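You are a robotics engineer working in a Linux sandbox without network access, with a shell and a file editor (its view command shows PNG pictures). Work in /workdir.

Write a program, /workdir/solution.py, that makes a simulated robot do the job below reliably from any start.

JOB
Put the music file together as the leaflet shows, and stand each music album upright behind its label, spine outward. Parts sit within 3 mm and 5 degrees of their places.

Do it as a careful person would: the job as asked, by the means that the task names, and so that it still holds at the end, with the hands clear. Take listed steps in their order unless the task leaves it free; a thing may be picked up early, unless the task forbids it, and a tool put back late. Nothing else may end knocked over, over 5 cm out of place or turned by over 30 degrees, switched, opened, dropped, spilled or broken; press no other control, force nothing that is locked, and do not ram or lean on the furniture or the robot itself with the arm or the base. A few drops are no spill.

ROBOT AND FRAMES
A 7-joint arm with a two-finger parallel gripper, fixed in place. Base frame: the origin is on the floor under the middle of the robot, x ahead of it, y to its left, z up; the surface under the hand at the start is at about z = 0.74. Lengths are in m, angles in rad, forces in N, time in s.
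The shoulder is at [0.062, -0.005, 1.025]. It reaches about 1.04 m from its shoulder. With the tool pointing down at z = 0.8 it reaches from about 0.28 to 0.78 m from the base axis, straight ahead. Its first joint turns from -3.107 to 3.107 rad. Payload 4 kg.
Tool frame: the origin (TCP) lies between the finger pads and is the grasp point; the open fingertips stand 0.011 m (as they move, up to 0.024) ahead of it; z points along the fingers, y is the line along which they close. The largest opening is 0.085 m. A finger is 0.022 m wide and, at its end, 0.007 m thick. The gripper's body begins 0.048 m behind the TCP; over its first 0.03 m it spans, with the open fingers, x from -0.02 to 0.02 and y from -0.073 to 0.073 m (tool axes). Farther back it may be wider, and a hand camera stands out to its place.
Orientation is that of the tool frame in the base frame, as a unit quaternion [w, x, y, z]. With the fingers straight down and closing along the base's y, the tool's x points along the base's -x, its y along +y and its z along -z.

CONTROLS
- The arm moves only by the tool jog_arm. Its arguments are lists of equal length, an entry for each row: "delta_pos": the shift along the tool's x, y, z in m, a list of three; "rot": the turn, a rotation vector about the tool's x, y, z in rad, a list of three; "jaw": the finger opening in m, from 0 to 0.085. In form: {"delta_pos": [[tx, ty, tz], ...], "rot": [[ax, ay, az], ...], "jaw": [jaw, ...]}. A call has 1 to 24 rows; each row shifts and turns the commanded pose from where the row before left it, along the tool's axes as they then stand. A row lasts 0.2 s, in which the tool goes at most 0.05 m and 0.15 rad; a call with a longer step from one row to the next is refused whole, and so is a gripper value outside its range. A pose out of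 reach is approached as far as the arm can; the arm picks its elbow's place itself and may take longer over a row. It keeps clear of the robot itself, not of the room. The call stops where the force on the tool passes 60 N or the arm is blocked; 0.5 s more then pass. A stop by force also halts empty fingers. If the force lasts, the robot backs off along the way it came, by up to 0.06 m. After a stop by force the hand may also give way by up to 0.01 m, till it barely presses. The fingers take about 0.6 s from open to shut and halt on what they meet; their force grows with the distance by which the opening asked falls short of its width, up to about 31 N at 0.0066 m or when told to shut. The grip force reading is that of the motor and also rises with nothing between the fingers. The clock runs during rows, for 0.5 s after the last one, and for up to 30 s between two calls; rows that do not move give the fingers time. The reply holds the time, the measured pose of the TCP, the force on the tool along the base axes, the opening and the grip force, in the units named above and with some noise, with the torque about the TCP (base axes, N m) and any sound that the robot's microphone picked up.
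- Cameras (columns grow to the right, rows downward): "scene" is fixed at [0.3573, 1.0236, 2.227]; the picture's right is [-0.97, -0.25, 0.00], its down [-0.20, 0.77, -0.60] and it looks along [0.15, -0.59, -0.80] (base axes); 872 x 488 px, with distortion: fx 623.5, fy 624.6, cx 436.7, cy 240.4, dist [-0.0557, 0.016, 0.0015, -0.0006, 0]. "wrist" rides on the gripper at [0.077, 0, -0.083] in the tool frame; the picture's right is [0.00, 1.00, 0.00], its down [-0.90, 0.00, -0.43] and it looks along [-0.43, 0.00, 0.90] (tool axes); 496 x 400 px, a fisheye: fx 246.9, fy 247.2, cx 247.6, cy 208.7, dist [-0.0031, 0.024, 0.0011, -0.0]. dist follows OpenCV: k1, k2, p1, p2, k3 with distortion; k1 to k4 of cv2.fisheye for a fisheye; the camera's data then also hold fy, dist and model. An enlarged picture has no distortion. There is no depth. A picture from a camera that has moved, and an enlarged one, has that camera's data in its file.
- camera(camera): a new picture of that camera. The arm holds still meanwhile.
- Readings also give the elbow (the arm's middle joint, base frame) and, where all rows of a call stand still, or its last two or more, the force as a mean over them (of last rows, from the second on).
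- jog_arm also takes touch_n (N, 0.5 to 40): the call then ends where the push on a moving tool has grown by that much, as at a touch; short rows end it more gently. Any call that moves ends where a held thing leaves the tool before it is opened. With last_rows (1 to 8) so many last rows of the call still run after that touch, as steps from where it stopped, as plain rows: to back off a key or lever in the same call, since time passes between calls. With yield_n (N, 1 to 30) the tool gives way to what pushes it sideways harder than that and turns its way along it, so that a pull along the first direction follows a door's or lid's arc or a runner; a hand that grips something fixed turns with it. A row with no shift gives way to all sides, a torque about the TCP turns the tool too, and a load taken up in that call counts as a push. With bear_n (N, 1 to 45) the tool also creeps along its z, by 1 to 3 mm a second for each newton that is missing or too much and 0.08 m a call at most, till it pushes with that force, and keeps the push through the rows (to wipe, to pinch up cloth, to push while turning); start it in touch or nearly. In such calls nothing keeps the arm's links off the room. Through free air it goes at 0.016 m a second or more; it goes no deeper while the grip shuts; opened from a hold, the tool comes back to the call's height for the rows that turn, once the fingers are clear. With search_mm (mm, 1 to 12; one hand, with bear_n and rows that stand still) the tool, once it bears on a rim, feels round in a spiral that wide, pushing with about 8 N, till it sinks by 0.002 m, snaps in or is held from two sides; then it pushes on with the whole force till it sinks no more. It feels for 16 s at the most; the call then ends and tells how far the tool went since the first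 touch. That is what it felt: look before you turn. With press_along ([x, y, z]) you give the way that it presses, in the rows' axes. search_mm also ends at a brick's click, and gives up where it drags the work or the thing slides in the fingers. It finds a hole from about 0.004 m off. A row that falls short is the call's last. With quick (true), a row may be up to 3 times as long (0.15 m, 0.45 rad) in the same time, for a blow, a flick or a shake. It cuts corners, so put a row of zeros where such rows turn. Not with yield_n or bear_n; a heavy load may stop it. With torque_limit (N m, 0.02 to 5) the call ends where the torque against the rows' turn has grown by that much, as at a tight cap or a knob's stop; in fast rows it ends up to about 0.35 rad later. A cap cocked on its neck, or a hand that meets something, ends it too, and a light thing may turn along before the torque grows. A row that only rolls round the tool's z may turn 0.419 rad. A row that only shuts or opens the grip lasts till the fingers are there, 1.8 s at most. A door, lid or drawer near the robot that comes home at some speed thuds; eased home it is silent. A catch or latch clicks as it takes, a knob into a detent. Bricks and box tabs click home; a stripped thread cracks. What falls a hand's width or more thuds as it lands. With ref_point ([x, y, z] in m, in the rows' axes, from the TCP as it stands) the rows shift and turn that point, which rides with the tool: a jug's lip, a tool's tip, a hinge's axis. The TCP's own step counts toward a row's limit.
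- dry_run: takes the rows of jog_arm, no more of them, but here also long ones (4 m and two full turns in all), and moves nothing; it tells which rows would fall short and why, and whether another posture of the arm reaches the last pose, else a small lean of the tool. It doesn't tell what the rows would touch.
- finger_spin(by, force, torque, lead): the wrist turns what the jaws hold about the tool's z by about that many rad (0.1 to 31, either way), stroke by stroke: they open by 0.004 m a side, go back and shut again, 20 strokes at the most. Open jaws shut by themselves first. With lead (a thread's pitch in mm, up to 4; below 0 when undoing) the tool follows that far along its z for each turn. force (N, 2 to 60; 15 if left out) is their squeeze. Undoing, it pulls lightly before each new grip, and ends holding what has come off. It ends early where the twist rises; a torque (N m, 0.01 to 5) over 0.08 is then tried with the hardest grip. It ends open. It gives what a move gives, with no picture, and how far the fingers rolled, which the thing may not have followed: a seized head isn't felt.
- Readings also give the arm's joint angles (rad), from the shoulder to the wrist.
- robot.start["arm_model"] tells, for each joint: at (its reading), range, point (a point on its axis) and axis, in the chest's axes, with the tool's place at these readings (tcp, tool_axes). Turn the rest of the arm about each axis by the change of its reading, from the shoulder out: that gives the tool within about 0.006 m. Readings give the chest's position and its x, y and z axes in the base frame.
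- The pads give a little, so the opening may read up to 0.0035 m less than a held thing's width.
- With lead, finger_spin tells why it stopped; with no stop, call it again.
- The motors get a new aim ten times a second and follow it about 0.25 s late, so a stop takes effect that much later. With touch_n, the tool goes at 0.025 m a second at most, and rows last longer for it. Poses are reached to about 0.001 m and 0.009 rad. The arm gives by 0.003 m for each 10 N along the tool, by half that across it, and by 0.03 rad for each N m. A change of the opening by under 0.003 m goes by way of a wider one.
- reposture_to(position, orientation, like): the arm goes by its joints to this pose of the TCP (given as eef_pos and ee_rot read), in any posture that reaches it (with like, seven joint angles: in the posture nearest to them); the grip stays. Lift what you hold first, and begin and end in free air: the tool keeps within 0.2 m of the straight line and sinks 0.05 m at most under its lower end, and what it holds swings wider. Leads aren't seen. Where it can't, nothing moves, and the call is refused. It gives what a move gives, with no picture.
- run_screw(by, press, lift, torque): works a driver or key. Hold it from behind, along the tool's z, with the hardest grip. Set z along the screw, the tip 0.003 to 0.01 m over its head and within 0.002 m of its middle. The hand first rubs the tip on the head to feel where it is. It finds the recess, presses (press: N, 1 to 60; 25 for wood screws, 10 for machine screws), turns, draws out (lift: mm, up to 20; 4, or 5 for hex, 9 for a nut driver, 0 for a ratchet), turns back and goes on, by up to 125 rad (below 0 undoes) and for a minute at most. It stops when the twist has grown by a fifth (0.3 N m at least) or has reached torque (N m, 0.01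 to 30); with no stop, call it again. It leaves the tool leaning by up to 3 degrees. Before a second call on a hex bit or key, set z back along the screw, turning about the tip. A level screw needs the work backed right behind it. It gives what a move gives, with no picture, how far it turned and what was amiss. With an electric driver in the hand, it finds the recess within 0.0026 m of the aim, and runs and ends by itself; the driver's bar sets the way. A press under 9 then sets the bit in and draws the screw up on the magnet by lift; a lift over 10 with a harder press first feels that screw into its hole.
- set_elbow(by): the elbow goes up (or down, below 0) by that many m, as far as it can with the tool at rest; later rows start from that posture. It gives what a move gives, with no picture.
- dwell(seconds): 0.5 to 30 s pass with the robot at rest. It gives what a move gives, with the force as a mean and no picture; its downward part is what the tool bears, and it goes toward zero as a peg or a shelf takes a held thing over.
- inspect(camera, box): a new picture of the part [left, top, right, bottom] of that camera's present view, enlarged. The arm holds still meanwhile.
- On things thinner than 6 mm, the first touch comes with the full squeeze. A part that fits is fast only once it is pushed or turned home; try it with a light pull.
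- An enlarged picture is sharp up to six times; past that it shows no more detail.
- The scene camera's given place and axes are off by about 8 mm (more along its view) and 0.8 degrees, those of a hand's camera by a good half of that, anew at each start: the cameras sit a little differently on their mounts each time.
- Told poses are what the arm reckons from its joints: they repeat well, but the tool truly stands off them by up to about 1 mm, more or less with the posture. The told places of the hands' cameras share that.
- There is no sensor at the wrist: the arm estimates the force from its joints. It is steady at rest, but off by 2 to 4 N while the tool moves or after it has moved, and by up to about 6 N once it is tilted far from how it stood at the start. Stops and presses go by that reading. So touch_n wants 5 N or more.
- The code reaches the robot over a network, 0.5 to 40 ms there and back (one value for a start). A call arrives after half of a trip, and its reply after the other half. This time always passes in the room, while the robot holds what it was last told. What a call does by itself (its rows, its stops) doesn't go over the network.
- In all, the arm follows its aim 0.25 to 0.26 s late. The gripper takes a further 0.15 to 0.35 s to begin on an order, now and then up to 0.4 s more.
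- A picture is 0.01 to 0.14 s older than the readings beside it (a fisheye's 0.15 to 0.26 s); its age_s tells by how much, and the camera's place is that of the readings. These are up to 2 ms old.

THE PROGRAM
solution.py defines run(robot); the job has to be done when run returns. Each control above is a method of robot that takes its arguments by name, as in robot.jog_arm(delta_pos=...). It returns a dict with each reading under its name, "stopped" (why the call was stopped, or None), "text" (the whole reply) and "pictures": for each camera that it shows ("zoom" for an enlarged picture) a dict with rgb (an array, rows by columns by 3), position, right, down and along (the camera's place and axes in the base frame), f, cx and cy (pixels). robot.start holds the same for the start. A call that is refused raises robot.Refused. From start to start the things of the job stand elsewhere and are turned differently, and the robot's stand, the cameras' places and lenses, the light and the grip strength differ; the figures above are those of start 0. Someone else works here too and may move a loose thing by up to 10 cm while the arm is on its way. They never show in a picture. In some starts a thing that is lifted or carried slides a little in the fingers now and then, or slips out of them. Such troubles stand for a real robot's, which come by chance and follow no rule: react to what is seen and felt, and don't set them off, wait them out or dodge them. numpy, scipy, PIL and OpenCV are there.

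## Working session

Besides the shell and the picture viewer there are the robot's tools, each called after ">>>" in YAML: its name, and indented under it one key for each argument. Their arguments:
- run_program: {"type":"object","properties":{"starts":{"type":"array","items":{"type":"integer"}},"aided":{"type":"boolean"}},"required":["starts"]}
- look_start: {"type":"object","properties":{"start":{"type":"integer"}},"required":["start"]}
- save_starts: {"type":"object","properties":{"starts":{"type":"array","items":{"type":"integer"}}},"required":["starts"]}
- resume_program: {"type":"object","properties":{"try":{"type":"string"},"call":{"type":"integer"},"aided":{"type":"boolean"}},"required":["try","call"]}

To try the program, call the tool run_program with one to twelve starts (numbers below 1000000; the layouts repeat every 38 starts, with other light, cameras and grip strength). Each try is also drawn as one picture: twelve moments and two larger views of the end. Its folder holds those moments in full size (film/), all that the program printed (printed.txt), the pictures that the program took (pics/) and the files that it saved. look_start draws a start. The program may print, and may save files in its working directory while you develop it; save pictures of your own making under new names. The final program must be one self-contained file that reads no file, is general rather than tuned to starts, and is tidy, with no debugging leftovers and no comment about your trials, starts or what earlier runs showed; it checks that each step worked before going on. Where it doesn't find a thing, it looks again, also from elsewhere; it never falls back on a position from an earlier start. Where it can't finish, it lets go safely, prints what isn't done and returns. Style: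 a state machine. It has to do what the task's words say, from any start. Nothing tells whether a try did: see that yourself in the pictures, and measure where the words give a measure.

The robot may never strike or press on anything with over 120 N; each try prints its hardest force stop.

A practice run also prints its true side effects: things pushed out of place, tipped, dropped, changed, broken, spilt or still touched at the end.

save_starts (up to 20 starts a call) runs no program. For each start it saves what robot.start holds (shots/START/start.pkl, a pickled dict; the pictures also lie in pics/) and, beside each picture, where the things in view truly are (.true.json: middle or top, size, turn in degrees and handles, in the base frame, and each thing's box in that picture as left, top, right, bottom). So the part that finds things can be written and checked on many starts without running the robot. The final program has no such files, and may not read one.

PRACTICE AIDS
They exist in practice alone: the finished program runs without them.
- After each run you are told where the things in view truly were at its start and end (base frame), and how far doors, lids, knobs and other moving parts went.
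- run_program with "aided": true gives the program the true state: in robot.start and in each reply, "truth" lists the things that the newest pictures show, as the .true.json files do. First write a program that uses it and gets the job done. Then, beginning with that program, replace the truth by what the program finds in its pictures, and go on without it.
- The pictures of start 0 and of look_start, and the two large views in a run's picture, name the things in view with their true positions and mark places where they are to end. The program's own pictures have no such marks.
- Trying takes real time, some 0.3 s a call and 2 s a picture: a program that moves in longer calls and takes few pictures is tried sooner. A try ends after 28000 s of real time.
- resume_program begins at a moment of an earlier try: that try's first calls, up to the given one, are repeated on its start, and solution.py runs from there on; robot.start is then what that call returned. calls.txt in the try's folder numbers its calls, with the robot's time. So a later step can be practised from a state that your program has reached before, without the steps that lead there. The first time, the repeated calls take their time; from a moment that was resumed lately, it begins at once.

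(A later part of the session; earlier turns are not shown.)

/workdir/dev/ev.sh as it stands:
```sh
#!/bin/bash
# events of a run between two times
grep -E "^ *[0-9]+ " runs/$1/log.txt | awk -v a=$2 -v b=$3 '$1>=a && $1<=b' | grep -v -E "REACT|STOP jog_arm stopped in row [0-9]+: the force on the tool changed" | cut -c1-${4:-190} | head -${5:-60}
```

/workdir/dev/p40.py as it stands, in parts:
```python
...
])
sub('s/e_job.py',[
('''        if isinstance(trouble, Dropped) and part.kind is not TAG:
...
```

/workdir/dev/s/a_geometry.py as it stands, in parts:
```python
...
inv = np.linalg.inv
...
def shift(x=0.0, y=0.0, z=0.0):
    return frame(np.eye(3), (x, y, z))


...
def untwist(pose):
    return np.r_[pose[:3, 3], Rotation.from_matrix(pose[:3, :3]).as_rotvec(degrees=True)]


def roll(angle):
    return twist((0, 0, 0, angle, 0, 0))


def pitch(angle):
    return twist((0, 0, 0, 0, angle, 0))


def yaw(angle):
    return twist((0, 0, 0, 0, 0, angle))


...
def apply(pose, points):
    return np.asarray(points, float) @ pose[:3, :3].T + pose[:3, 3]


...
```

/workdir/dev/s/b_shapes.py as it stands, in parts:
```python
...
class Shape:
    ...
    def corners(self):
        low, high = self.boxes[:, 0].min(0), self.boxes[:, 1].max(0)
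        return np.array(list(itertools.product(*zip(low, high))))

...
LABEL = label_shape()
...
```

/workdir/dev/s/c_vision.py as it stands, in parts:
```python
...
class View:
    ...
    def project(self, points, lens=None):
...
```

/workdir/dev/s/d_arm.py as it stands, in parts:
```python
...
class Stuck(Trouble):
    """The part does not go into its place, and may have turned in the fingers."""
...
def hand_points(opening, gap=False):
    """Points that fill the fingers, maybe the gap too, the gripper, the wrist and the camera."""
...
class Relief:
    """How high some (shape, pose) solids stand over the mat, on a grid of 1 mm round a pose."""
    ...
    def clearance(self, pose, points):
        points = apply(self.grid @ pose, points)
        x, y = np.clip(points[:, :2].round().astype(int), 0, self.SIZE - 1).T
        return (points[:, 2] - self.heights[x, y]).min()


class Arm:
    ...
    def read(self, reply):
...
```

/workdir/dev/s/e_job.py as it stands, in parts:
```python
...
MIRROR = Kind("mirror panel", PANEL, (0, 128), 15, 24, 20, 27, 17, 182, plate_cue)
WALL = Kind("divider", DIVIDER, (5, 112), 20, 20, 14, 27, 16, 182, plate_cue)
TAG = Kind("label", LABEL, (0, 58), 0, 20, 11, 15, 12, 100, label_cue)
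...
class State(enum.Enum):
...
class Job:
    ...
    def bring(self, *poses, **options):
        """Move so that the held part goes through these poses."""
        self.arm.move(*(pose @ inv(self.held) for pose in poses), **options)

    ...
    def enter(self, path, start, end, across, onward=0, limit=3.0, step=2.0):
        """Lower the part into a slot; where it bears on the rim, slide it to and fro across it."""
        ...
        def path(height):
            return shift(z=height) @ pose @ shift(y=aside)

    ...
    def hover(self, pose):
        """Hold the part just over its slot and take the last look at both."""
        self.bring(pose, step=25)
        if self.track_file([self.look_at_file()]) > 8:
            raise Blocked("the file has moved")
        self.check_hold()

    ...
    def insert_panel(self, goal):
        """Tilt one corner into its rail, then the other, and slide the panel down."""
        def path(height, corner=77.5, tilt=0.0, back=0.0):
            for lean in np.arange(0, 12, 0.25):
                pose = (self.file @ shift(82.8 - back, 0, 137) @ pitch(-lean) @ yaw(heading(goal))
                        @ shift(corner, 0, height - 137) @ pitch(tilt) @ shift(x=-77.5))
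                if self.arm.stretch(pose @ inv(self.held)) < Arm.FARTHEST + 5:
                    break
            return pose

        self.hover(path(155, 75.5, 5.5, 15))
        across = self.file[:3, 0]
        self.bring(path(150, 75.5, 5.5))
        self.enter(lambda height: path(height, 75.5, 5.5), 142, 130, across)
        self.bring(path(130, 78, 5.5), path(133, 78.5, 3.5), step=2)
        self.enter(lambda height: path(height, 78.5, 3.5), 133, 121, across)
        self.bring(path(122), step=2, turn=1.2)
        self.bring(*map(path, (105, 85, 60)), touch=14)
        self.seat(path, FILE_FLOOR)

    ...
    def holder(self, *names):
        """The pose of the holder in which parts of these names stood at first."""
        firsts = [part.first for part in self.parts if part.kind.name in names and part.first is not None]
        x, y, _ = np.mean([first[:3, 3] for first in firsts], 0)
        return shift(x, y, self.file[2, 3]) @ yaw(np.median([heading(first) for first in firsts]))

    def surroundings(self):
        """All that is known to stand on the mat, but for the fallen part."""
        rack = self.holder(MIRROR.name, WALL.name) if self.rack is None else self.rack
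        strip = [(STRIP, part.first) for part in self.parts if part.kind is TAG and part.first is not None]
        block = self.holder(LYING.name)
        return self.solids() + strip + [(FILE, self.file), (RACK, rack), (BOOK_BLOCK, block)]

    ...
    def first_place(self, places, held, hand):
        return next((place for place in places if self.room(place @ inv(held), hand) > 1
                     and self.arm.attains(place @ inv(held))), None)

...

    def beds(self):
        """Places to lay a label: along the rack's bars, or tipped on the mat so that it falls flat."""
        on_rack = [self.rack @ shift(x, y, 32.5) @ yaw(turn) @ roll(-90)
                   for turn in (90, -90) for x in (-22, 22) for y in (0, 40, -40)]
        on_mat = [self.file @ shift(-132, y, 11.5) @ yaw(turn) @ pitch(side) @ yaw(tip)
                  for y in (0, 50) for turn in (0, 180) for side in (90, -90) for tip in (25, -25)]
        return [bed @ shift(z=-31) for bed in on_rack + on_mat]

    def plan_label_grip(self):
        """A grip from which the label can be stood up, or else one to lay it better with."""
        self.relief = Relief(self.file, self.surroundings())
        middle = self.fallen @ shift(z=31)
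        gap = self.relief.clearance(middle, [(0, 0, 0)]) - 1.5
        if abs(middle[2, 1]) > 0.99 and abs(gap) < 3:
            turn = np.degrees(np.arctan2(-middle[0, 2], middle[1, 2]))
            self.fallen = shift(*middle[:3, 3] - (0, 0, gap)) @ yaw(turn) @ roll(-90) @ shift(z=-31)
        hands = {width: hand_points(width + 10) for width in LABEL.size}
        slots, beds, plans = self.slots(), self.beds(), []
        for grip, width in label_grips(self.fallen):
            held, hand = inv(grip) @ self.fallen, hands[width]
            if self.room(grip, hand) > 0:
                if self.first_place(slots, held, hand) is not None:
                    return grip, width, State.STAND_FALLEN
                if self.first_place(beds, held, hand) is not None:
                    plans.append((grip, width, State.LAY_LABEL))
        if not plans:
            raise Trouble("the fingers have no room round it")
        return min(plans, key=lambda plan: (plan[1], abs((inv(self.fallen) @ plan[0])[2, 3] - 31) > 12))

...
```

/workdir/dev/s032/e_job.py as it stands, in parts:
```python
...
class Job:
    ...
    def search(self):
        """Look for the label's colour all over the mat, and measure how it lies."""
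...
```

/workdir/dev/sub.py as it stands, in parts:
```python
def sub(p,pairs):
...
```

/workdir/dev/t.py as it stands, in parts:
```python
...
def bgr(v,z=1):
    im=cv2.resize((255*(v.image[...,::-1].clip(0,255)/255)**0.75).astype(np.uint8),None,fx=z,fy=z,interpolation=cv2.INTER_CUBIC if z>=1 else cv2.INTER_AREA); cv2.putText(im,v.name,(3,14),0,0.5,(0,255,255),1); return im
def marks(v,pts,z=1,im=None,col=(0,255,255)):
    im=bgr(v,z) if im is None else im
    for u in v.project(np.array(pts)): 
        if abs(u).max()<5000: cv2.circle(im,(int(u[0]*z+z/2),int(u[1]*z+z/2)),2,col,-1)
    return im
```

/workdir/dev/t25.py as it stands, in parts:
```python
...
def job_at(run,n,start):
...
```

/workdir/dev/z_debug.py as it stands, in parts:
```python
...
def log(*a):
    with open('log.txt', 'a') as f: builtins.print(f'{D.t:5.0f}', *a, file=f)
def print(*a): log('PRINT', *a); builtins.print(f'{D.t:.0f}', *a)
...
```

View /workdir/pics/a.png

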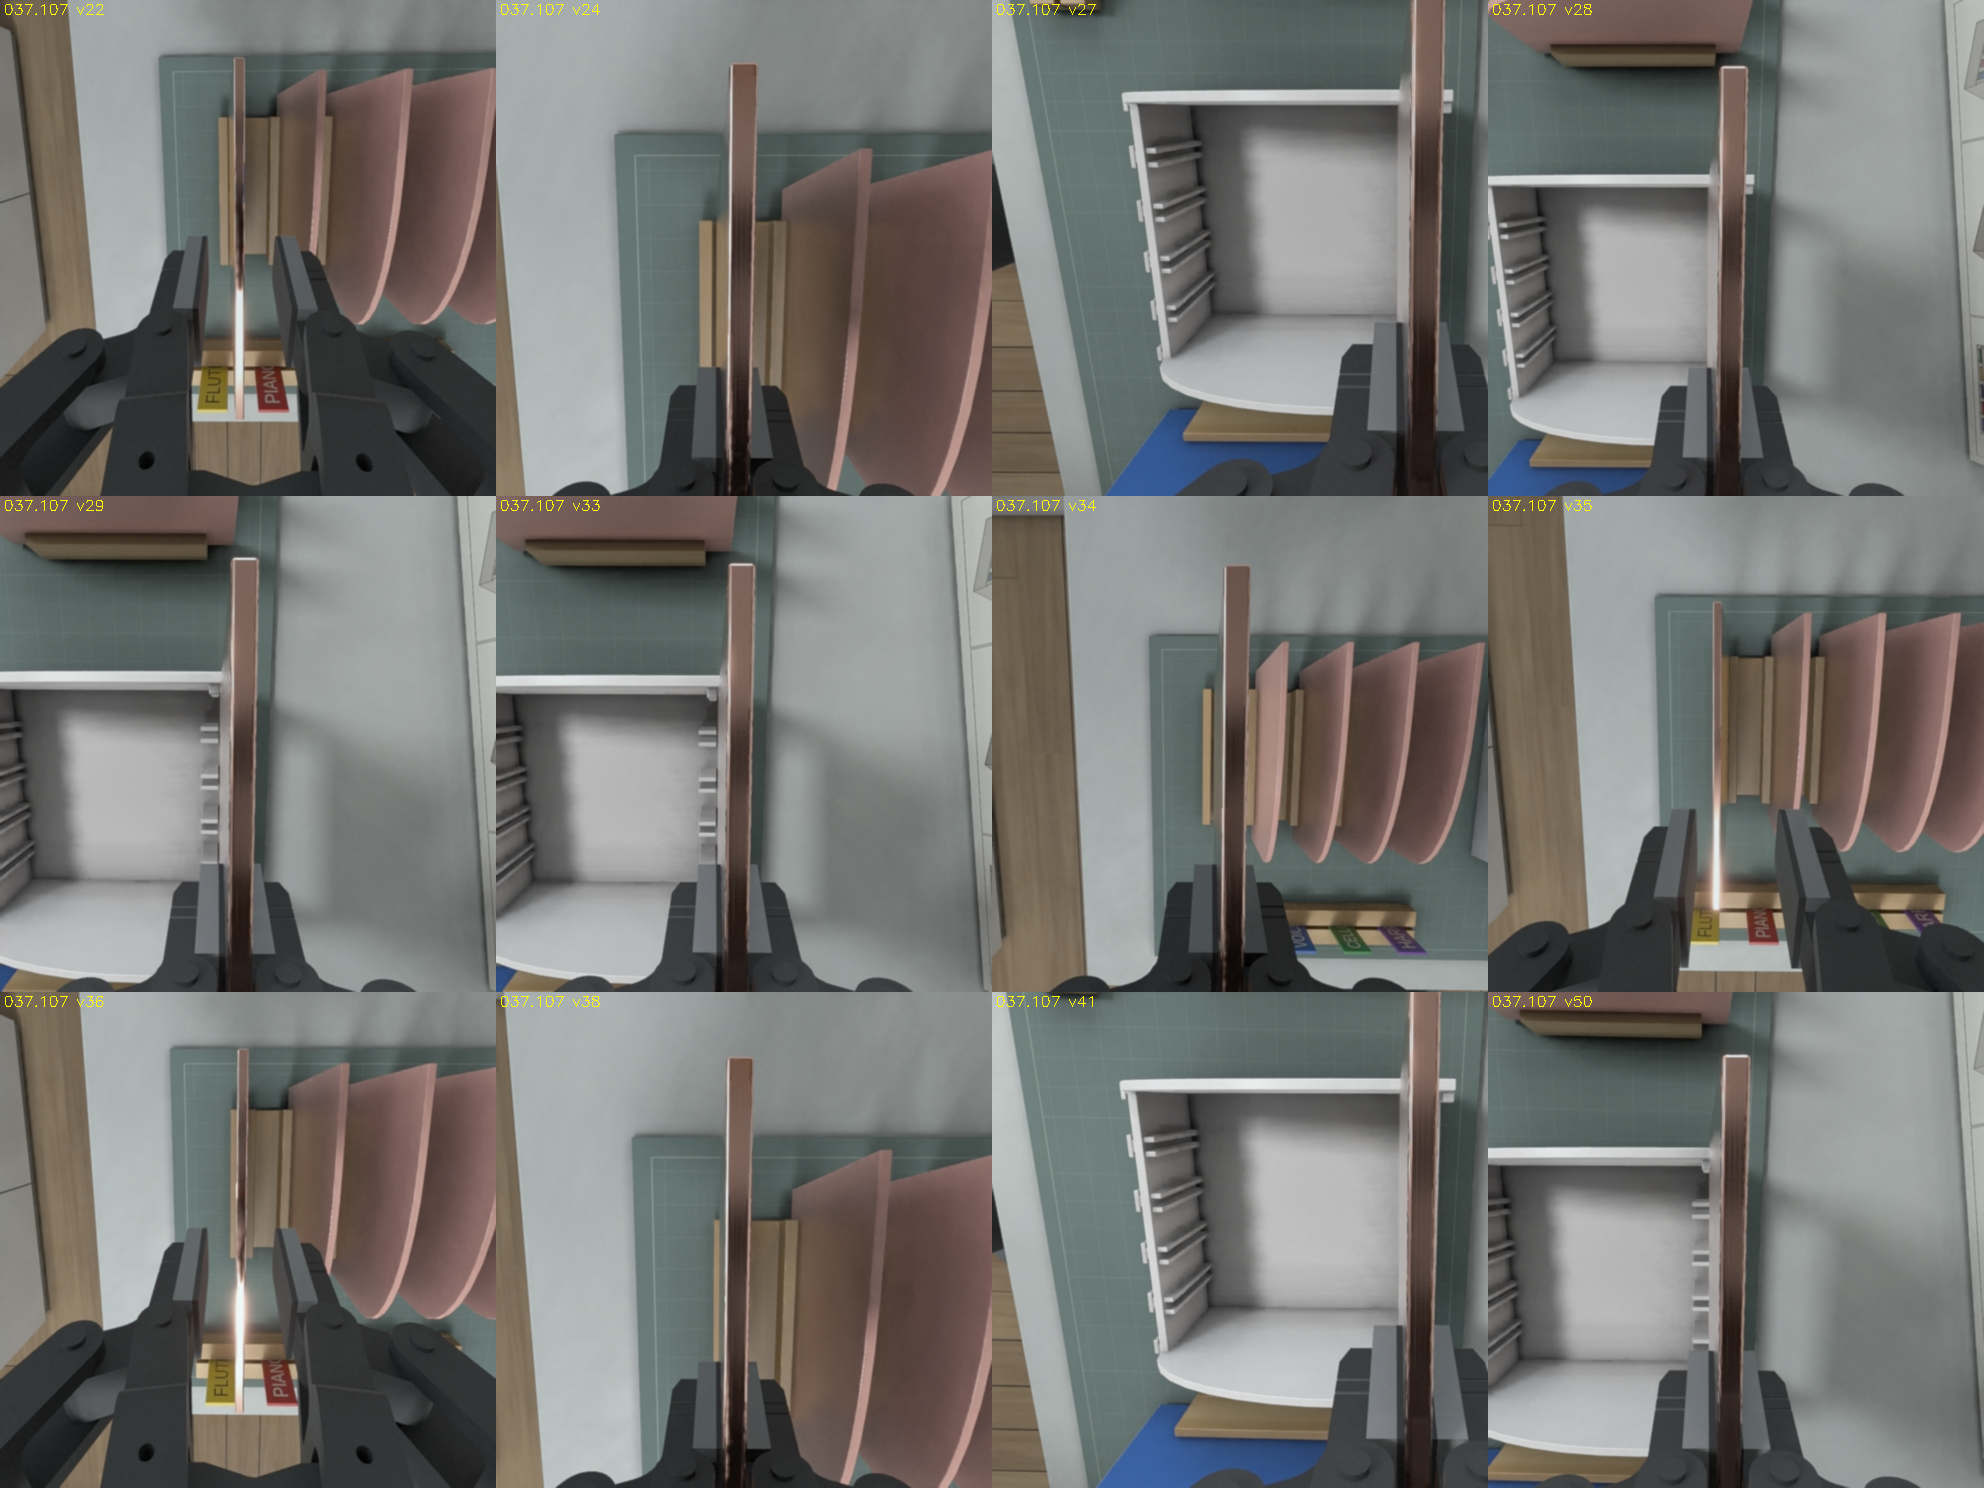

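```bash
cd /workdir; python3 - <<'EOF'
import glob,re
for f in sorted(glob.glob('runs/03[2567]*/log.txt')+glob.glob('runs/01[89]*/log.txt')):
    L=open(f).read().split('\n')
    i=next((k for k,l in enumerate(L) if 'INSERT copper' in l),None)
    if i is None: continue
    j=next(k for k in range(i+1,len(L)) if 'CHECK' in L[k] or 'PRINT' in L[k])
    seg=L[i:j]; fl=[l for l in seg if ' file v' in l]; 
    after=[l for l in L[j:] if ' file v' in l][:1]
    g=lambda l:[float(x) for x in re.findall(r'\[([^\]]*)\]',l)[1].split()]
    try: a,b=g(fl[0]),g(after[0])
    except Exception: continue
    h=[l for l in seg if 'hold' in l][0]
    print(f[5:-8].replace('start',''),[round(x) for x in a[:2]],'mv',[round(y-x,1) for x,y in zip(a,b)][:2],round(b[3]-a[3],1),re.search(r'grip \[([^\]]*)',h)[1].split(),'|',' | '.join(' '.join(l.split()[3:]).replace('BEAR','') for l in seg if 'feel' in l)[:120])
EOF
```

```text
018_14 [674, -100] mv [-0.5, -0.1] -0.1 ['-0.4', '-0.3', '128.2'] | -1.4 -2.1 -2.3 -2.0 -2.5 -3.0 -2.3 | -1.7 -2.3 -2.0 -2.6 -2.7 -2.1 -1.6
018_19 [524, 50] mv [-0.3, -0.2] -0.2 ['-0.3', '-0.2', '137.2'] | 0.1 -0.0 -1.2 0.1 0.7 -0.3 -0.5 | -1.1 -1.8 0.4 -1.2 0.3 -0.7 -0.7
018_31 [624, 100] mv [-0.6, 0.7] 0.5 ['-0.1', '-0.', '127.'] | -0.7 0.8 0.7 0.5 0.5 1.1 1.0 | -0.3 0.1 1.2 1.1 1.4 2.3 2.0
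018_4 [673, -49] mv [0.8, 0.7] 0.4 ['-0.7', '-0.', '128.1'] | -1.9 -2.0 -1.9 -1.4 -1.0 -1.1 -1.2 | -2.1 -2.8 -2.0 -2.4 -2.6 -2.1 -2.1
018_40 [574, 50] mv [0.1, -1.1] -0.6 ['-0.4', '0.1', '136.4'] | -0.5 -0.2 0.2 -0.6 -0.9 -1.1 -1.1 | -1.6 -1.3 -1.6 -1.9 -1.9 -2.0 -1.4
018_41 [575, 100] mv [0.2, 0.3] -0.1 ['-0.4', '0.4', '144.2'] | 1.6 1.0 1.2 0.1 0.5 0.3 0.6 | -0.6 -0.4 0.3 0.8 0.9 4.0 @123 4.2 @123 3.0 @123 3.8 @123 3.5 @123 3.8 @123
018_42 [674, -50] mv [0.0, 0.6] 0.4 ['0.2', '0.1', '128.1'] | -1.9 -1.5 -0.8 -1.0 -1.8 -1.5 -1.7 | -1.0 -1.1 -1.6 -1.8 -1.8 -1.4 -2.1
018_43 [574, -100] mv [-0.2, 0.0] 0.0 ['-0.4', '-0.1', '128.1'] | 0.0 0.2 -0.1 -0.5 -0.1 0.4 1.1 | -0.7 -0.7 0.0 0.3 0.8 0.3 0.5
018_44 [623, 49] mv [-0.3, 0.1] 0.2 ['-0.4', '0.4', '127.3'] | -2.5 -1.1 -1.3 -2.1 -2.3 -2.5 -2.1 | -2.2 -1.5 0.0 -1.3 -0.3 0.8 -0.4
018_5 [572, -99] mv [0.0, 0.0] 0.1 ['-0.3', '-0.1', '128.1'] | -0.8 -0.7 -0.7 -0.6 -0.0 -0.8 0.1 | -0.5 -0.5 -0.4 -0.1 0.1 -0.4 -0.4
018_7 [674, 49] mv [0.3, -0.1] -0.1 ['-0.4', '0.2', '128.'] | -1.9 -2.7 -3.3 -1.9 -0.9 -1.3 -2.2 | -2.2 -1.6 -1.5 -2.3 -1.6 -1.2 -0.4
018_9 [525, -50] mv [-0.3, -0.5] -0.1 ['0.4', '0.3', '127.9'] | -0.6 -0.6 -0.5 -0.5 -0.9 -1.4 -0.7 | -0.8 0.8 0.1 0.3 0.1 -0.5 0.2
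019_46 [573, -1] mv [-0.4, 0.5] 0.1 ['0.5', '0.1', '127.8'] | -0.9 -0.9 -0.7 -1.3 -1.3 -1.6 -1.1 | -1.1 -1.3 -0.2 -0.2 -0.2 -0.4 0.0
019_48 [624, 0] mv [-0.4, 0.0] 0.1 ['0.4', '0.2', '142.8'] | -1.2 -1.8 -1.3 -1.1 -1.4 -1.4 -1.3 | -0.4 -0.4 -1.5 -1.1 -0.8 -1.3 0.8
019_49 [574, 100] mv [0.0, 0.5] 0.3 ['1.', '0.1', '128.'] | -1.6 -1.4 -1.6 -1.6 -1.4 -1.4 -1.6 | -1.8 -1.4 -1.8 -0.9 -1.2 -0.3 -0.4
019_50 [674, 0] mv [-0.1, 0.1] 0.1 ['0.8', '0.3', '136.2'] | -0.8 -0.7 -0.7 0.0 -0.9 -0.7 0.2 | 0.9 1.0 0.6 0.3 0.3 0.8 1.7
019_51 [574, 50] mv [-0.5, 0.3] 0.1 ['0.4', '-0.1', '126.6'] | 1.3 0.6 0.7 0.2 0.8 1.8 1.4 | -0.3 0.5 0.8 1.7 2.6 1.7 3.2 @121 2.4
019_53 [574, 50] mv [0.0, 0.4] 0.2 ['0.9', '0.2', '127.4'] | 1.5 1.7 0.7 0.8 0.1 -0.3 -0.4 | -0.5 -0.6 0.7 1.9 2.9 @125 2.3 1.4 0.7
019_54 [574, 50] mv [-0.5, -0.4] 0.1 ['-0.5', '0.3', '127.6'] | -1.6 -2.6 -2.9 -3.1 -2.5 -1.9 -2.7 | -1.7 -1.5 -0.8 -1.9 -1.5 -1.0 -1.0
019_55 [524, -51] mv [-0.1, -0.9] -0.6 ['0.', '0.1', '127.4'] | -0.9 -0.8 -1.1 -1.3 -2.1 -1.9 -2.3 | -0.5 -0.6 0.2 -0.4 -1.4 -0.3 0.3
019_56 [672, -50] mv [0.3, -0.1] -0.2 ['1.4', '0.', '127.8'] | -1.6 -1.9 -1.3 -1.6 -1.7 -0.9 -0.8 | -1.4 -0.1 -0.9 0.1 -0.2 0.7 -0.1
019_58 [674, -50] mv [-0.3, 0.0] 0.0 ['-0.', '0.', '126.8'] | 0.1 -0.1 0.1 -0.4 -0.8 -1.0 -0.8 | -1.3 -1.0 -0.6 -0.1 -0.2 0.3 1.8 @121 2.4 @121 3.0 @121 2.7 @121 1.0
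019_59 [575, 52] mv [-0.5, 0.2] 0.0 ['1.5', '0.4', '127.8'] | -1.6 -1.9 0.1 -0.6 -1.5 -0.9 -0.6 | -3.6 -1.2 -0.3 @129 -1.2 -1.1 -0.8 -0.9 0.2 @121 1.4 @121 1.1 @121 -1.8
019_60 [674, 50] mv [-1.0, 0.2] 0.0 ['0.9', '0.2', '136.8'] | 0.5 0.1 -0.2 -0.7 -0.5 0.1 -0.4 | -0.7 0.0 -0.1 0.1 0.2 -1.2 -1.1
032_61 [623, -49] mv [-0.1, -0.3] -0.1 ['0.', '0.1', '127.4'] | -0.6 -1.6 -1.5 -1.7 -1.3 -1.4 -1.6 | 0.3 1.1 0.3 1.2 1.3 0.0 1.1
032_62 [573, 99] mv [-0.5, -0.1] 0.2 ['0.9', '0.3', '127.5'] | -0.6 -1.4 -1.7 -2.4 -1.9 -2.4 -1.7 | -0.9 -0.6 -0.7 -1.2 0.8 -0.9 -1.1
032_63 [573, 52] mv [-0.1, -0.1] 0.1 ['2.9', '-0.1', '126.7'] | -1.7 -1.7 -1.8 -2.1 -1.3 -1.5 -2.0 | -1.3 -0.9 -0.9 -2.0 -2.3 -0.8 2.8 @121 1.3
032_64 [624, 49] mv [-0.2, 0.1] 0.2 ['0.2', '-0.', '126.6'] | 0.4 0.2 0.2 -0.1 -1.0 -0.8 -0.9 | -0.1 -0.8 -1.1 -1.1 -0.5 -0.6 0.1
032_65 [573, 100] mv [-0.1, -0.1] 0.0 ['-0.9', '0.4', '126.2'] | -1.8 -3.2 -3.3 -2.2 -1.6 -2.3 -1.8 | -2.5 -2.3 -2.3 -0.5 0.4 0.0 1.1 @121 -0.4
032_66 [640, 1] mv [0.6, 0.5] 0.7 ['1.1', '-0.', '126.9'] | -1.6 -1.6 -2.6 -2.0 -2.2 -1.4 -1.1 | -1.8 -2.1 -2.0 -1.9 -2.8 -1.4 -2.0
032_67 [637, -1] mv [2.6, 0.2] 0.0 ['0.6', '0.1', '127.4'] | -2.4 -2.2 -2.4 0.1 3.2 @134 2.5 @134 3.0 @134 3.7 @134 2.4 @134 2.5 @134
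032_68 [574, 100] mv [0.3, 0.5] 0.2 ['0.8', '0.4', '127.6'] | -2.5 -1.7 -3.1 -3.5 -3.1 -1.8 -0.8 | -2.2 -1.1 -1.3 -1.3 -1.6 -2.0 -0.5
032_70 [575, 50] mv [-0.2, 0.0] 0.3 ['1.8', '0.3', '126.8'] | -1.1 -1.2 -0.7 -1.3 -0.5 1.1 -0.2 | -1.1 0.7 0.1 0.3 0.8 0.4 -0.4
032_71 [623, -100] mv [-0.3, 0.0] -0.2 ['2.3', '0.1', '126.8'] | -1.8 -2.2 -2.4 -0.8 -2.2 -0.9 -2.0 | -1.1 -2.7 -2.6 -2.0 -1.4 -2.0 -0.4
032_88 [639, -1] mv [0.4, -0.7] -0.4 ['-0.3', '0.3', '127.8'] | -1.7 -0.8 -1.2 -0.9 -1.1 -0.7 -0.6 | -0.7 -0.7 -1.6 -1.8 -1.5 -1.9 -1.5
032_93 [523, -49] mv [-0.3, -0.5] -0.2 ['-0.2', '-0.3', '126.4'] | -1.0 -1.5 -0.8 -0.3 -0.8 -0.1 -0.8 | -0.6 -1.8 -1.0 -0.4 0.6 -0.2 -0.1
035_46 [574, 0] mv [-0.6, -0.1] 0.0 ['0.6', '0.2', '126.8'] | -0.5 -0.7 -0.8 -0.5 -0.9 -1.3 -0.9 | -1.6 -1.1 -1.3 -0.7 -0.8 -0.7 1.4
035_50 [640, 0] mv [-0.1, 0.1] 0.2 ['1.1', '0.3', '127.2'] | 0.1 -0.1 1.4 1.2 0.6 1.3 0.7 | -0.2 0.5 0.7 -0.2 -0.1 -0.5 -0.7
035_66 [640, 1] mv [0.5, 0.5] 0.7 ['0.9', '0.2', '127.6'] | -2.7 -2.0 -1.7 -2.2 -1.6 -1.8 -2.6 | -1.2 -1.6 -2.6 -1.3 -1.1 -2.0 -1.4
036_41 [575, 100] mv [-0.4, 0.5] 0.4 ['0.7', '0.1', '126.8'] | -0.3 -0.4 -0.5 -0.1 -0.3 -0.2 0.3 | 0.2 1.3 1.9 2.2 2.7 1.9 1.9
036_46 [574, -1] mv [-0.7, 0.6] 0.1 ['0.1', '0.1', '126.6'] | -0.6 -0.5 -0.3 -0.3 0.2 0.2 0.7 | -0.1 0.1 0.4 0.7 0.6 1.0 1.8
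036_48 [624, 1] mv [0.4, 0.2] 0.4 ['0.3', '0.1', '127.4'] | -1.6 -1.4 -1.4 -1.2 -0.7 -0.7 -0.8 | -0.3 -0.6 0.2 0.6 -0.2 -0.2 0.2
036_53 [574, 51] mv [-0.2, 0.6] 0.3 ['1.8', '0.3', '126.6'] | 0.9 0.8 0.1 0.1 0.4 1.2 -0.3 | 0.8 2.3 2.2 2.5 2.2 2.2 2.3
036_55 [524, -51] mv [-0.1, -0.4] -0.4 ['0.5', '0.1', '126.6'] | -1.4 -2.3 -1.4 -1.4 -0.8 -1.2 -0.8 | -1.1 -1.7 -0.2 -0.1 -0.1 -0.7 1.1
036_60 [640, 50] mv [-0.3, 0.0] 0.1 ['0.8', '0.1', '127.4'] | -0.8 -0.2 0.6 -0.3 -0.6 -0.8 -0.3 | -1.4 -1.5 -0.8 -1.4 -2.0 -0.6 -0.8
036_63 [573, 51] mv [0.0, 0.1] 0.2 ['2.', '0.1', '127.2'] | 1.1 1.7 1.2 1.5 1.3 1.4 1.4 | -0.4 1.0 0.3 -1.1 -0.9 0.1 2.2
036_66 [640, 0] mv [0.2, 0.7] 0.5 ['0.8', '-0.', '127.4'] | -2.7 -4.2 -1.4 -2.9 -1.9 -2.4 -3.4 | -3.7 -3.1 -0.7 -2.0 -1.2 -3.1 -1.4
036_67 [639, -1] mv [0.2, -0.1] -0.1 ['0.3', '0.2', '126.9'] | -1.1 -1.3 -1.0 -1.3 -1.4 -1.9 -2.5 | -1.8 -1.6 -0.7 -0.9 0.0 -0.5 -0.6
036_93 [523, -49] mv [-0.2, 0.0] -0.1 ['0.', '-0.3', '127.6'] | -0.2 -0.6 -0.7 -2.4 -1.4 -0.5 -0.9 | -0.3 -0.5 0.1 0.0 -0.9 -1.5 -0.6
037_100 [574, 100] mv [-0.3, 0.5] 0.4 ['0.7', '-0.', '126.3'] | -1.5 -1.4 -0.6 -0.4 -1.5 -1.3 -0.6 | -1.3 -1.2 -1.1 -0.7 -1.0 -0.2 1.5
037_101 [574, 49] mv [-0.2, 0.2] 0.2 ['0.6', '0.', '127.4'] | -1.8 -1.6 -1.0 -1.2 -1.3 -2.1 -0.4 | -2.0 -2.0 -1.0 -1.4 -0.5 -0.9 0.6
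037_102 [624, 50] mv [-0.1, 0.0] 0.1 ['2.3', '0.2', '134.'] | -0.6 -0.7 -1.0 -0.4 -0.3 -0.6 -0.7 | 0.4 0.5 0.1 -1.1 -1.0 -0.2 0.6
037_103 [573, 100] mv [0.2, 0.3] 0.4 ['-0.1', '0.1', '127.4'] | 0.0 -0.2 0.3 -0.4 -0.3 -0.2 -1.0 | 0.6 0.8 1.1 0.3 -0.2 0.1 0.1
037_104 [639, -1] mv [-0.4, 0.5] 0.1 ['0.7', '0.1', '127.8'] | -1.9 -1.8 -2.5 -1.4 -1.8 -1.8 -1.5 | -2.7 -1.5 -1.1 -3.2 -1.6 -0.6 -2.4
037_105 [637, 0] mv [-0.4, 0.2] 0.0 ['-0.7', '0.1', '131.4'] | -1.0 -0.6 -1.1 -1.0 -1.8 -0.5 -0.8 | -1.9 -0.9 -0.9 -0.5 -0.2 0.4 -1.6
037_106 [573, 100] mv [0.0, 0.2] 0.1 ['-0.4', '-0.2', '127.6'] | 1.3 1.2 1.0 1.2 1.2 1.2 1.5 | 0.5 1.0 1.0 0.5 1.4 1.6 1.7
037_107 [624, 101] mv [1.0, 1.3] 0.8 ['1.9', '-0.1', '128.'] | -0.8 -0.5 -0.2 0.4 -0.0 0.4 0.1 | -0.9 -0.4 0.4 0.5 -0.2 0.8 4.0 @121 3.6 @121 4.4 @121 4.0 @121 5.2 @121 3.8 @121
037_108 [574, 49] mv [0.9, -0.2] 0.0 ['2.2', '0.4', '134.4'] | -1.3 -1.4 -0.7 -0.7 -1.6 -1.5 -0.9 | 0.8 0.8 0.1 -1.0 -0.4 -0.7 -0.2
037_109 [624, -100] mv [1.1, 0.1] 0.0 ['1.4', '0.2', '135.6'] | -1.7 -0.9 -1.5 -1.2 -1.0 -1.9 -2.1 | -0.6 -1.5 -1.1 -1.6 0.5 -1.5 -1.8
037_110 [641, 0] mv [0.0, -0.1] 0.2 ['1.2', '0.3', '126.2'] | -1.7 -1.4 -0.8 -2.0 -2.1 -1.1 -2.2 | -1.3 -2.0 -2.7 -0.7 -0.4 -0.0 1.7
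037_111 [624, -49] mv [-0.5, 0.6] -0.2 ['0.8', '-0.4', '127.'] | 1.0 0.7 0.1 0.2 -0.5 0.4 0.4 | 0.1 0.5 0.8 -0.1 0.5 1.9 0.8
```

```bash
cd /workdir; cat dev/t.py; dev/ev.sh 037_start107 560 612 150 60 | grep -E "sag|hold"; python3 - <<'EOF'
exec(open('/workdir/dev/t.py').read())
np.set_printoptions(precision=1,suppress=True,linewidth=200)
for n in (28,29,33,43,47,50,75,76,80,130,131,135):
    v=L('037_start107',n); p=v.p; P=inv(p['file'])@v.tool@p['held']
    print(n, apply(P,[(77.5,0,0),(-77.5,0,0),(0,0,160)]).ravel(), untwist(yaw(-90)@P)[3:])
EOF
```

```text
import pickle,glob,time,sys,os
os.chdir('/workdir')
for f in sorted(glob.glob('dev/s/[a-c]_*.py')): exec(compile(open(f).read(),f,'exec'),globals()) if 0 else None
exec(compile(''.join(open(f).read() for f in sorted(glob.glob('dev/s/[a-e]_*.py'))),'sol','exec'),globals())
sys.path.insert(0,'dev'); from mont import mont
np.set_printoptions(precision=2,suppress=True,linewidth=200)
def load(f,lens):
    p=pickle.load(open(f if f.endswith('.pkl') else f+'.pkl','rb')); v=View(p['pic'],p['w']*1e3,lens,p.get('balance',np.ones(3))); v.truth=p['truth']; v.name=f; return v
def tr(v,name): return [t for t in v.truth if t['name']==name]
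def overlay(v,items,z=2,solids=()):
    im=cv2.resize(v.image[...,::-1].clip(0,255).astype(np.uint8),None,fx=z,fy=z,interpolation=cv2.INTER_CUBIC)
    for sh,P in items:
        X=apply(P,sh.points); ok=v.shows(X,[(sh,P),*solids])
        for u,o in zip(v.project(X),ok):
            if abs(u).max()<5000: cv2.circle(im,(int(u[0]*z+z/2),int(u[1]*z+z/2)),1,(0,255,255) if o else (255,0,0),-1)
    cv2.putText(im,v.name[-14:],(3,14),0,0.5,(0,255,255),1)
    return im
def pz(P): return np.r_[P[:3,3],heading(P)]
KINDS={'mirror panel':MIRROR,'divider':WALL,'label':TAG,'album':LYING}
def L(run,n):
    f=f'runs/{run}/v{n:03d}.pkl'; p=pickle.load(open(f,'rb')); v=load(f,p['lens']); v.p=p; v.name=f'{run[:3]}.{run[9:]} v{n}'
    if p['part']: v.kind=STANDING if p['part'][1] else KINDS[p['part'][0]]; v.colour=p['part'][2]
    return v
def bgr(v,z=1):
    im=cv2.resize((255*(v.image[...,::-1].clip(0,255)/255)**0.75).astype(np.uint8),None,fx=z,fy=z,interpolation=cv2.INTER_CUBIC if z>=1 else cv2.INTER_AREA); cv2.putText(im,v.name,(3,14),0,0.5,(0,255,255),1); return im
def marks(v,pts,z=1,im=None,col=(0,255,255)):
    im=bgr(v,z) if im is None else im
    for u in v.project(np.array(pts)): 
        if abs(u).max()<5000: cv2.circle(im,(int(u[0]*z+z/2),int(u[1]*z+z/2)),2,col,-1)
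    return im
  570    sag v125 [4.8, 0.5]
  572    sag v126 [0.14, 0.69]
  572    hold v126 scan None fit [0.6] grip [  0.6   0.2 128.6] 
  579    sag v128 [-0.8, 0.4]
  579    hold v128 scan None fit [0.8] grip [  0.6  -0.  127.8] 
  580    sag v130 [0.2, 0.59]
  580    hold v130 scan None fit [0.95] grip [  0.6  -0.3 128. ] 
  595    sag v131 [-1.6, 0.49]
  595    hold v131 scan None fit [0.75] grip [  0.7  -0.4 126.6] 
  598    sag v132 [-0.4, 0.46]
  598    hold v132 scan None fit [0.7] grip [  0.7  -0.4 126.2] 
  601    sag v133 [0.0, 0.47]
  601    hold v133 scan None fit [0.7] grip [  0.7  -0.5 126.2] 
  604    sag v134 [-0.2, 0.47]
  604    hold v134 scan None fit [0.8] grip [  0.7  -0.5 126. ] 
  608    sag v135 [0.0, 0.47]
  608    hold v135 scan None fit [0.8] grip [  0.7  -0.5 126. ] 
28 [ 67.8  76.1 155.9  67.7 -78.3 170.1  67.5  13.5 322.4] [-0.1  5.2 -0.1]
29 [ 83.   78.1 122.4  83.4 -76.6 131.9  82.9  10.6 286.8] [-0.1  3.5  0.2]
33 [ 82.7  78.6 122.8  82.9 -76.1 131.9  82.5  10.6 287.1] [-0.1  3.4  0.1]
43 [ 82.5  76.5 137.6  82.6 -77.9 151.3  82.5  13.4 303.8] [-0.   5.1  0.1]
47 [ 82.9  79.6 130.1  83.  -75.2 138.6  82.3  10.9 294.1] [-0.2  3.1  0. ]
50 [ 82.1  80.1 128.   82.2 -74.7 136.3  81.7  11.3 291.9] [-0.1  3.1  0. ]
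75 [ 67.5  76.5 155.6  68.1 -77.9 169.8  66.8  14.  322.1] [-0.4  5.3  0.2]
76 [ 82.3  78.5 129.7  82.6 -76.2 138.8  82.1  10.6 294. ] [-0.1  3.4  0.1]
80 [ 81.5  78.5 129.9  82.1 -76.3 138.8  81.5  10.3 294.1] [-0.1  3.3  0.2]
130 [ 68.1  76.8 155.2  68.9 -77.5 169.2  68.   14.  321.6] [-0.2  5.2  0.3]
131 [ 82.8  78.3 130.3  83.4 -76.4 139.9  83.2  10.9 294.8] [0.1 3.6 0.2]
135 [ 82.6  79.  130.6  82.8 -75.7 139.9  82.4  11.2 295. ] [-0.1  3.4  0.1]
```

```bash
cd /workdir; python3 - <<'EOF'
exec(open('/workdir/dev/t.py').read())
ims=[]
for n in (28,29,33,130,131,135,76,80):
    v=L('037_start107',n); p=v.p; P=v.tool@p['held']; F=p['file']
    z=5; im=bgr(v,z)
    pts=apply(F,[(75.3,73,137),(80.3,73,137),(75.3,78,137),(60,78,141),(60,83,141),(90.3,83,141),(90.3,78,141),(85.3,73,137)])
    marks(v,pts,z,im); marks(v,apply(P,[(77.5,2,0),(77.5,2,160),(77.5,-2,160),(60,2,0),(40,2,0),(20,2,0)]),z,im,(0,0,255))
    c=(v.project(apply(F,[(80,75,137)]))[0]*z).astype(int)
    im=im[max(0,c[1]-200):c[1]+280,c[0]-240:c[0]+240].copy(); cv2.putText(im,v.name,(3,14),0,0.5,(0,255,255),1); ims.append(im)
cv2.imwrite('pics/a.png',np.vstack([np.hstack(ims[:4]),np.hstack(ims[4:])]))
EOF
```

```text
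(no output)
```

View /workdir/pics/a.png

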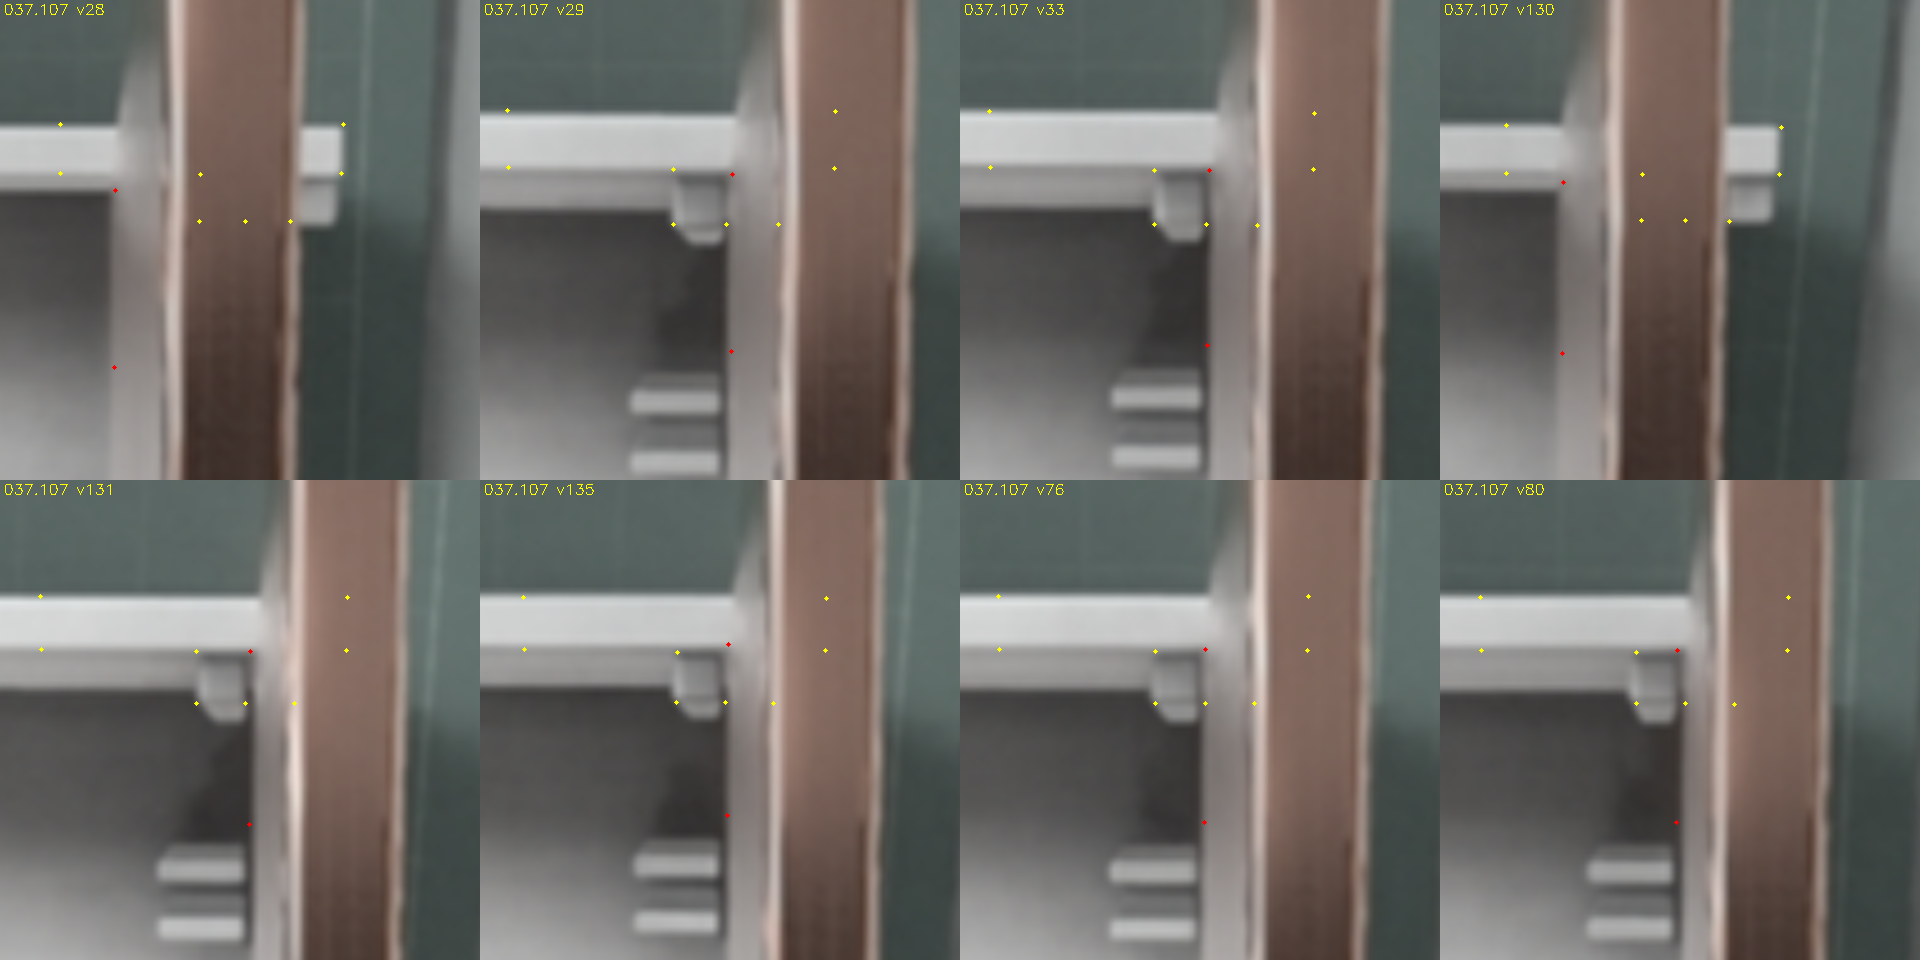

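```bash
cd /workdir; dev/ev.sh 037_start111 440 545 200 30; awk '$2>=578 && $2<=581' runs/037_start107/calls.txt; awk '$2>=445 && $2<=456' runs/037_start111/calls.txt; cd dev; python3 - <<'EOF'
from sub import sub
sub('s/e_job.py',[(("        self.bring(path(130, 78, 5.5), path(133","        self.bring(*map(path, (105"),'''        for corner in (78.5, 80, 81.5):
            with contextlib.suppress(Stuck):
                self.enter(levelling, 143, 129, across)
                break
        else:
            raise Stuck("it does not go into its second rail")
        self.bring(path(122), step=2)
'''),
('''        self.hover(path(155, 75.5, 5.5, 15))
''','''        def levelling(height):
            return path(129, corner, np.degrees((height - 129) / 155))

        self.hover(path(155, 75.5, 5.5, 15))
''')])
EOF
```

```text
  442    sag v82 [-0.49, 0.64]
  442    hold v82 scan None fit [0.5] grip [-0.1 -0.  58. ] 
  442 CARRY red label [ 0.5  0.7 -0.   1.7  0.   0.8  1. ] 
  447    SOUND heard: thud
  447    STOP jog_arm stopped in row 12: the held thing left the tool F [-0.6, -0.7, 2.5]
  447 PRINT carry (red label): the part left the fingers
  447 WITHDRAW red label [-0.2  0.5  0.   1.7 -0.   1.   1.8] 
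  450 LOCATE red label [-0.2  0.4  0.   1.6 -0.   1.1  1.8] 
  455 PRINT locate (red label): it is not where it was
  455 SEARCH_LABEL red label [ 0.4  0.5 -0.   1.7  0.   1.   1.1] 
  463    rack v84 scan 0.86 fit [1.0] [  9.8 259.4   0.    0.8]
  497    spot v87 [504.  -80.6 749.3] 0.37
  541    outline v90 [505.9 -61.2 760. ] 0.29
  541    fallen top [0.01, -1.0, -0.01] tilt 91 x [0.0, 0.01, -1.0] 
  541 PICK_UP_LABEL red label [-0.5  0.3 -0.   1.8 -0.1  0.9 -2.6] 
  541 PRINT pick_up_label (red label): the fingers have no room round it
  541 WITHDRAW red label [-0.5  0.3 -0.   1.8 -0.1  0.9 -2.6] 
  542    grip 85.3 -> 85.3 [ 0.5 -3.4  1.1]
  545 SEARCH_LABEL red label [-0.4  0.2  0.   1.7 -0.1  1.1 -2.7] 
432 578.8 s jog_arm
433 578.8 s inspect
434 578.9 s inspect
435 580.2 s jog_arm
436 580.2 s inspect
437 580.2 s inspect
334 447.4 s jog_arm
335 448.5 s jog_arm
336 450.2 s jog_arm
337 451.1 s jog_arm
338 453.6 s reposture_to
339 455.1 s jog_arm
340 455.1 s inspect
```

>>> save_starts:
  starts: [107,111,105]

```text
shots/107: start.pkl, pics/000_scene.true.json, pics/000_wrist.true.json
shots/111: start.pkl, pics/000_scene.true.json, pics/000_wrist.true.json
shots/105: start.pkl, pics/000_scene.true.json, pics/000_wrist.true.json
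```

```bash
cd /workdir/dev; sed -n 1,30p t25.py; python3 - <<'EOF'
from sub import sub
sub('s/e_job.py',[(("    def beds(self):","    def plan_label_grip"),'''    def beds(self):
        """Places on the rack for a label: flat along the bars, or tipped so that it falls across them."""
        along = [shift(x, y, 34) @ yaw(turn) @ roll(-90)
                 for turn in (90, -90) for x in (-22, 22) for y in (0, 40, -40)]
        across = [shift(0, y, 42.5) @ yaw(turn) @ pitch(side) @ yaw(tip)
                  for y in (-20, 20) for turn in (90, -90) for side in (90, -90) for tip in (25, -25)]
        return [self.rack @ bed @ shift(z=-31) for bed in along + across]

'''),
("self.relief.clearance(middle, [(0, 0, 0)]) - 1.5","self.relief.clearance(middle, [(0, 0, z) for z in (-15, 0, 15)]) - 1.5")])
EOF
```

```text
exec(open('/workdir/dev/t.py').read())
class Fake:
    class Refused(Exception): pass
def job_at(run,n,start):
    r=Fake(); r.start=pickle.load(open(f'shots/{start}/start.pkl','rb')); job=Job(r)
    p=pickle.load(open(f'runs/{run}/v{n:03d}.pkl','rb')); job.file=p['file']
    job.parts=[Part(STANDING if q[1] else KINDS[q[0]],q[2],q[3],q[4],h,q[5]) for q,h in zip(p['parts'],p['homes'])]
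    f=next(f['parts'] for f in (pickle.load(open(f'runs/{run}/v{k:03d}.pkl','rb')) for k in range(15,60)) if f['part'])
    for q,g in zip(job.parts,f): q.first=g[4]
    job.part=[q for q,raw in zip(job.parts,p['parts']) if raw[4] is p['part'][3]][0]
    job.album_slots=p['slots']; job.part.pose=None
    return job
def trial(job,name,rel):
    job.fallen=job.file@rel; t=time.time()
    try:
        g,h,o=job.plan_board_grip(); 
        print(f'{name:28s}',o,'tip',apply(inv(job.fallen)@g,(0,0,24)).round(),'askew',round(norm(untwist(inv(job.fallen)@g@h)[3:])),'z',g[:3,2],'x',g[:3,0],'lean',round(leaning(inv(h))),round(time.time()-t,1))
    except Trouble as e: print(f'{name:28s}','NONE',round(time.time()-t,1))
if __name__=='__main__':
  for run,nd,na in (('032_start63',65,None),('032_start66',None,138)):
    if nd:
        job=job_at(run,nd,run[9:])
        trial(job,'70 deg',shift(-29,84,1)@roll(-70))
        trial(job,'on wall 30',shift(-29,83+64,1)@roll(30))
        trial(job,'on wall 44',shift(-29,168,1)@roll(44))
        trial(job,'on wall 8',shift(-29,103,1)@roll(8))
        trial(job,'flat on rack',shift(-29,190,33)@roll(-90))
        trial(job,'gap 34',shift(-29,191,7)@roll(-34))
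        trial(job,'flat on file',shift(-29,-60,143)@roll(-90))
        trial(job,'in file pitched',shift(-10,30,45)@pitch(30))
```

```bash
cd /workdir/dev; cat > t40.py <<'EOF'
exec(open('/workdir/dev/t25.py').read().split("if __name__")[0])
run,n,start=sys.argv[1],int(sys.argv[2]),sys.argv[3]
job=job_at(run,n,start); job.part=[q for q in job.parts if q.kind is TAG and q.pose is None][0]
job.rack=job.holder(MIRROR.name,WALL.name)
R=Relief(job.file,job.surroundings()); Relief=lambda *a:R
_hp=hand_points; import functools; hand_points=functools.lru_cache(None)(_hp)
def chain(mid):
    out=''
    for k in range(4):
        job.fallen=mid@shift(z=-31)
        try: g,w,s=job.plan_label_grip()
        except Trouble: return out+'X'
        out+={3:'f',24:'e',62:'n'}[int(w)]
        if s is State.STAND_FALLEN: return out
        bed=job.first_place(job.beds(),inv(g)@job.fallen,hand_points(w+10))@shift(z=31)
        if abs(bed[2,1])>0.9: mid=bed
        else:
            c=bed[:3,3].copy(); c[2]=job.file[2,3]+32.5; z=bed[:3,2]
            mid=shift(*c)@yaw(np.degrees(np.arctan2(-z[0],z[1])))@roll(-90)
    return out+'?'
np.set_printoptions(precision=0)
for x,y in ((-185,100),(-150,0),(-118,-10),(-105,40),(-115,130),(-115,250),(-75,250),(-60,125),(0,125)):
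    for name,base in (('flat',lambda t:shift(x,y,1.5)@yaw(t)@roll(-90)),('edge',lambda t:shift(x,y,12)@yaw(t+90)@pitch(90))):
        res=[]
        for t in range(0,360,45):
            m=job.file@base(t)
            free=R.clearance(m,LABEL.corners()-(0,0,31))>-0.5
            res.append(chain(m) if free else '-')
        print(x,y,name,' '.join(f'{r:4s}' for r in res),flush=True)
EOF
time python3 t40.py 037_start111 90 111
```

```text
-185 100 flat ee   ee   ee   ee   ee   ee   ee   ee  
-185 100 edge fee  f    fee  fee  f    fee  fee  fee 
-150 0 flat ne   X    ee   X    ne   ee   ee   ee  
-150 0 edge nee  f    fee  f    nee  fee  fee  fee 
-118 -10 flat ne   -    -    -    ne   -    -    -   
-118 -10 edge nee  f    -    f    nee  fee  -    X   
-105 40 flat X    -    -    -    X    -    -    -   
-105 40 edge nee  -    -    -    nee  -    -    -   
-115 130 flat ee   -    -    ne   ee   -    -    ne  
-115 130 edge fee  -    fee  f    fee  -    fee  nee 
-115 250 flat ne   -    -    -    ne   -    -    -   
-115 250 edge nee  -    -    -    nee  -    -    -   
-75 250 flat ne   -    -    -    ne   -    -    -   
-75 250 edge f    -    -    fee  f    -    -    fee 
-60 125 flat ee   X    ne   X    ee   X    ne   X   
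-60 125 edge f    f    nee  X    fee  fee  nee  X   
0 125 flat ee   X    ne   X    ee   X    ne   X   
0 125 edge f    f    nee  X    fee  fee  nee  X   
real	2m37.842s
user	2m37.284s
sys	0m0.133s
```

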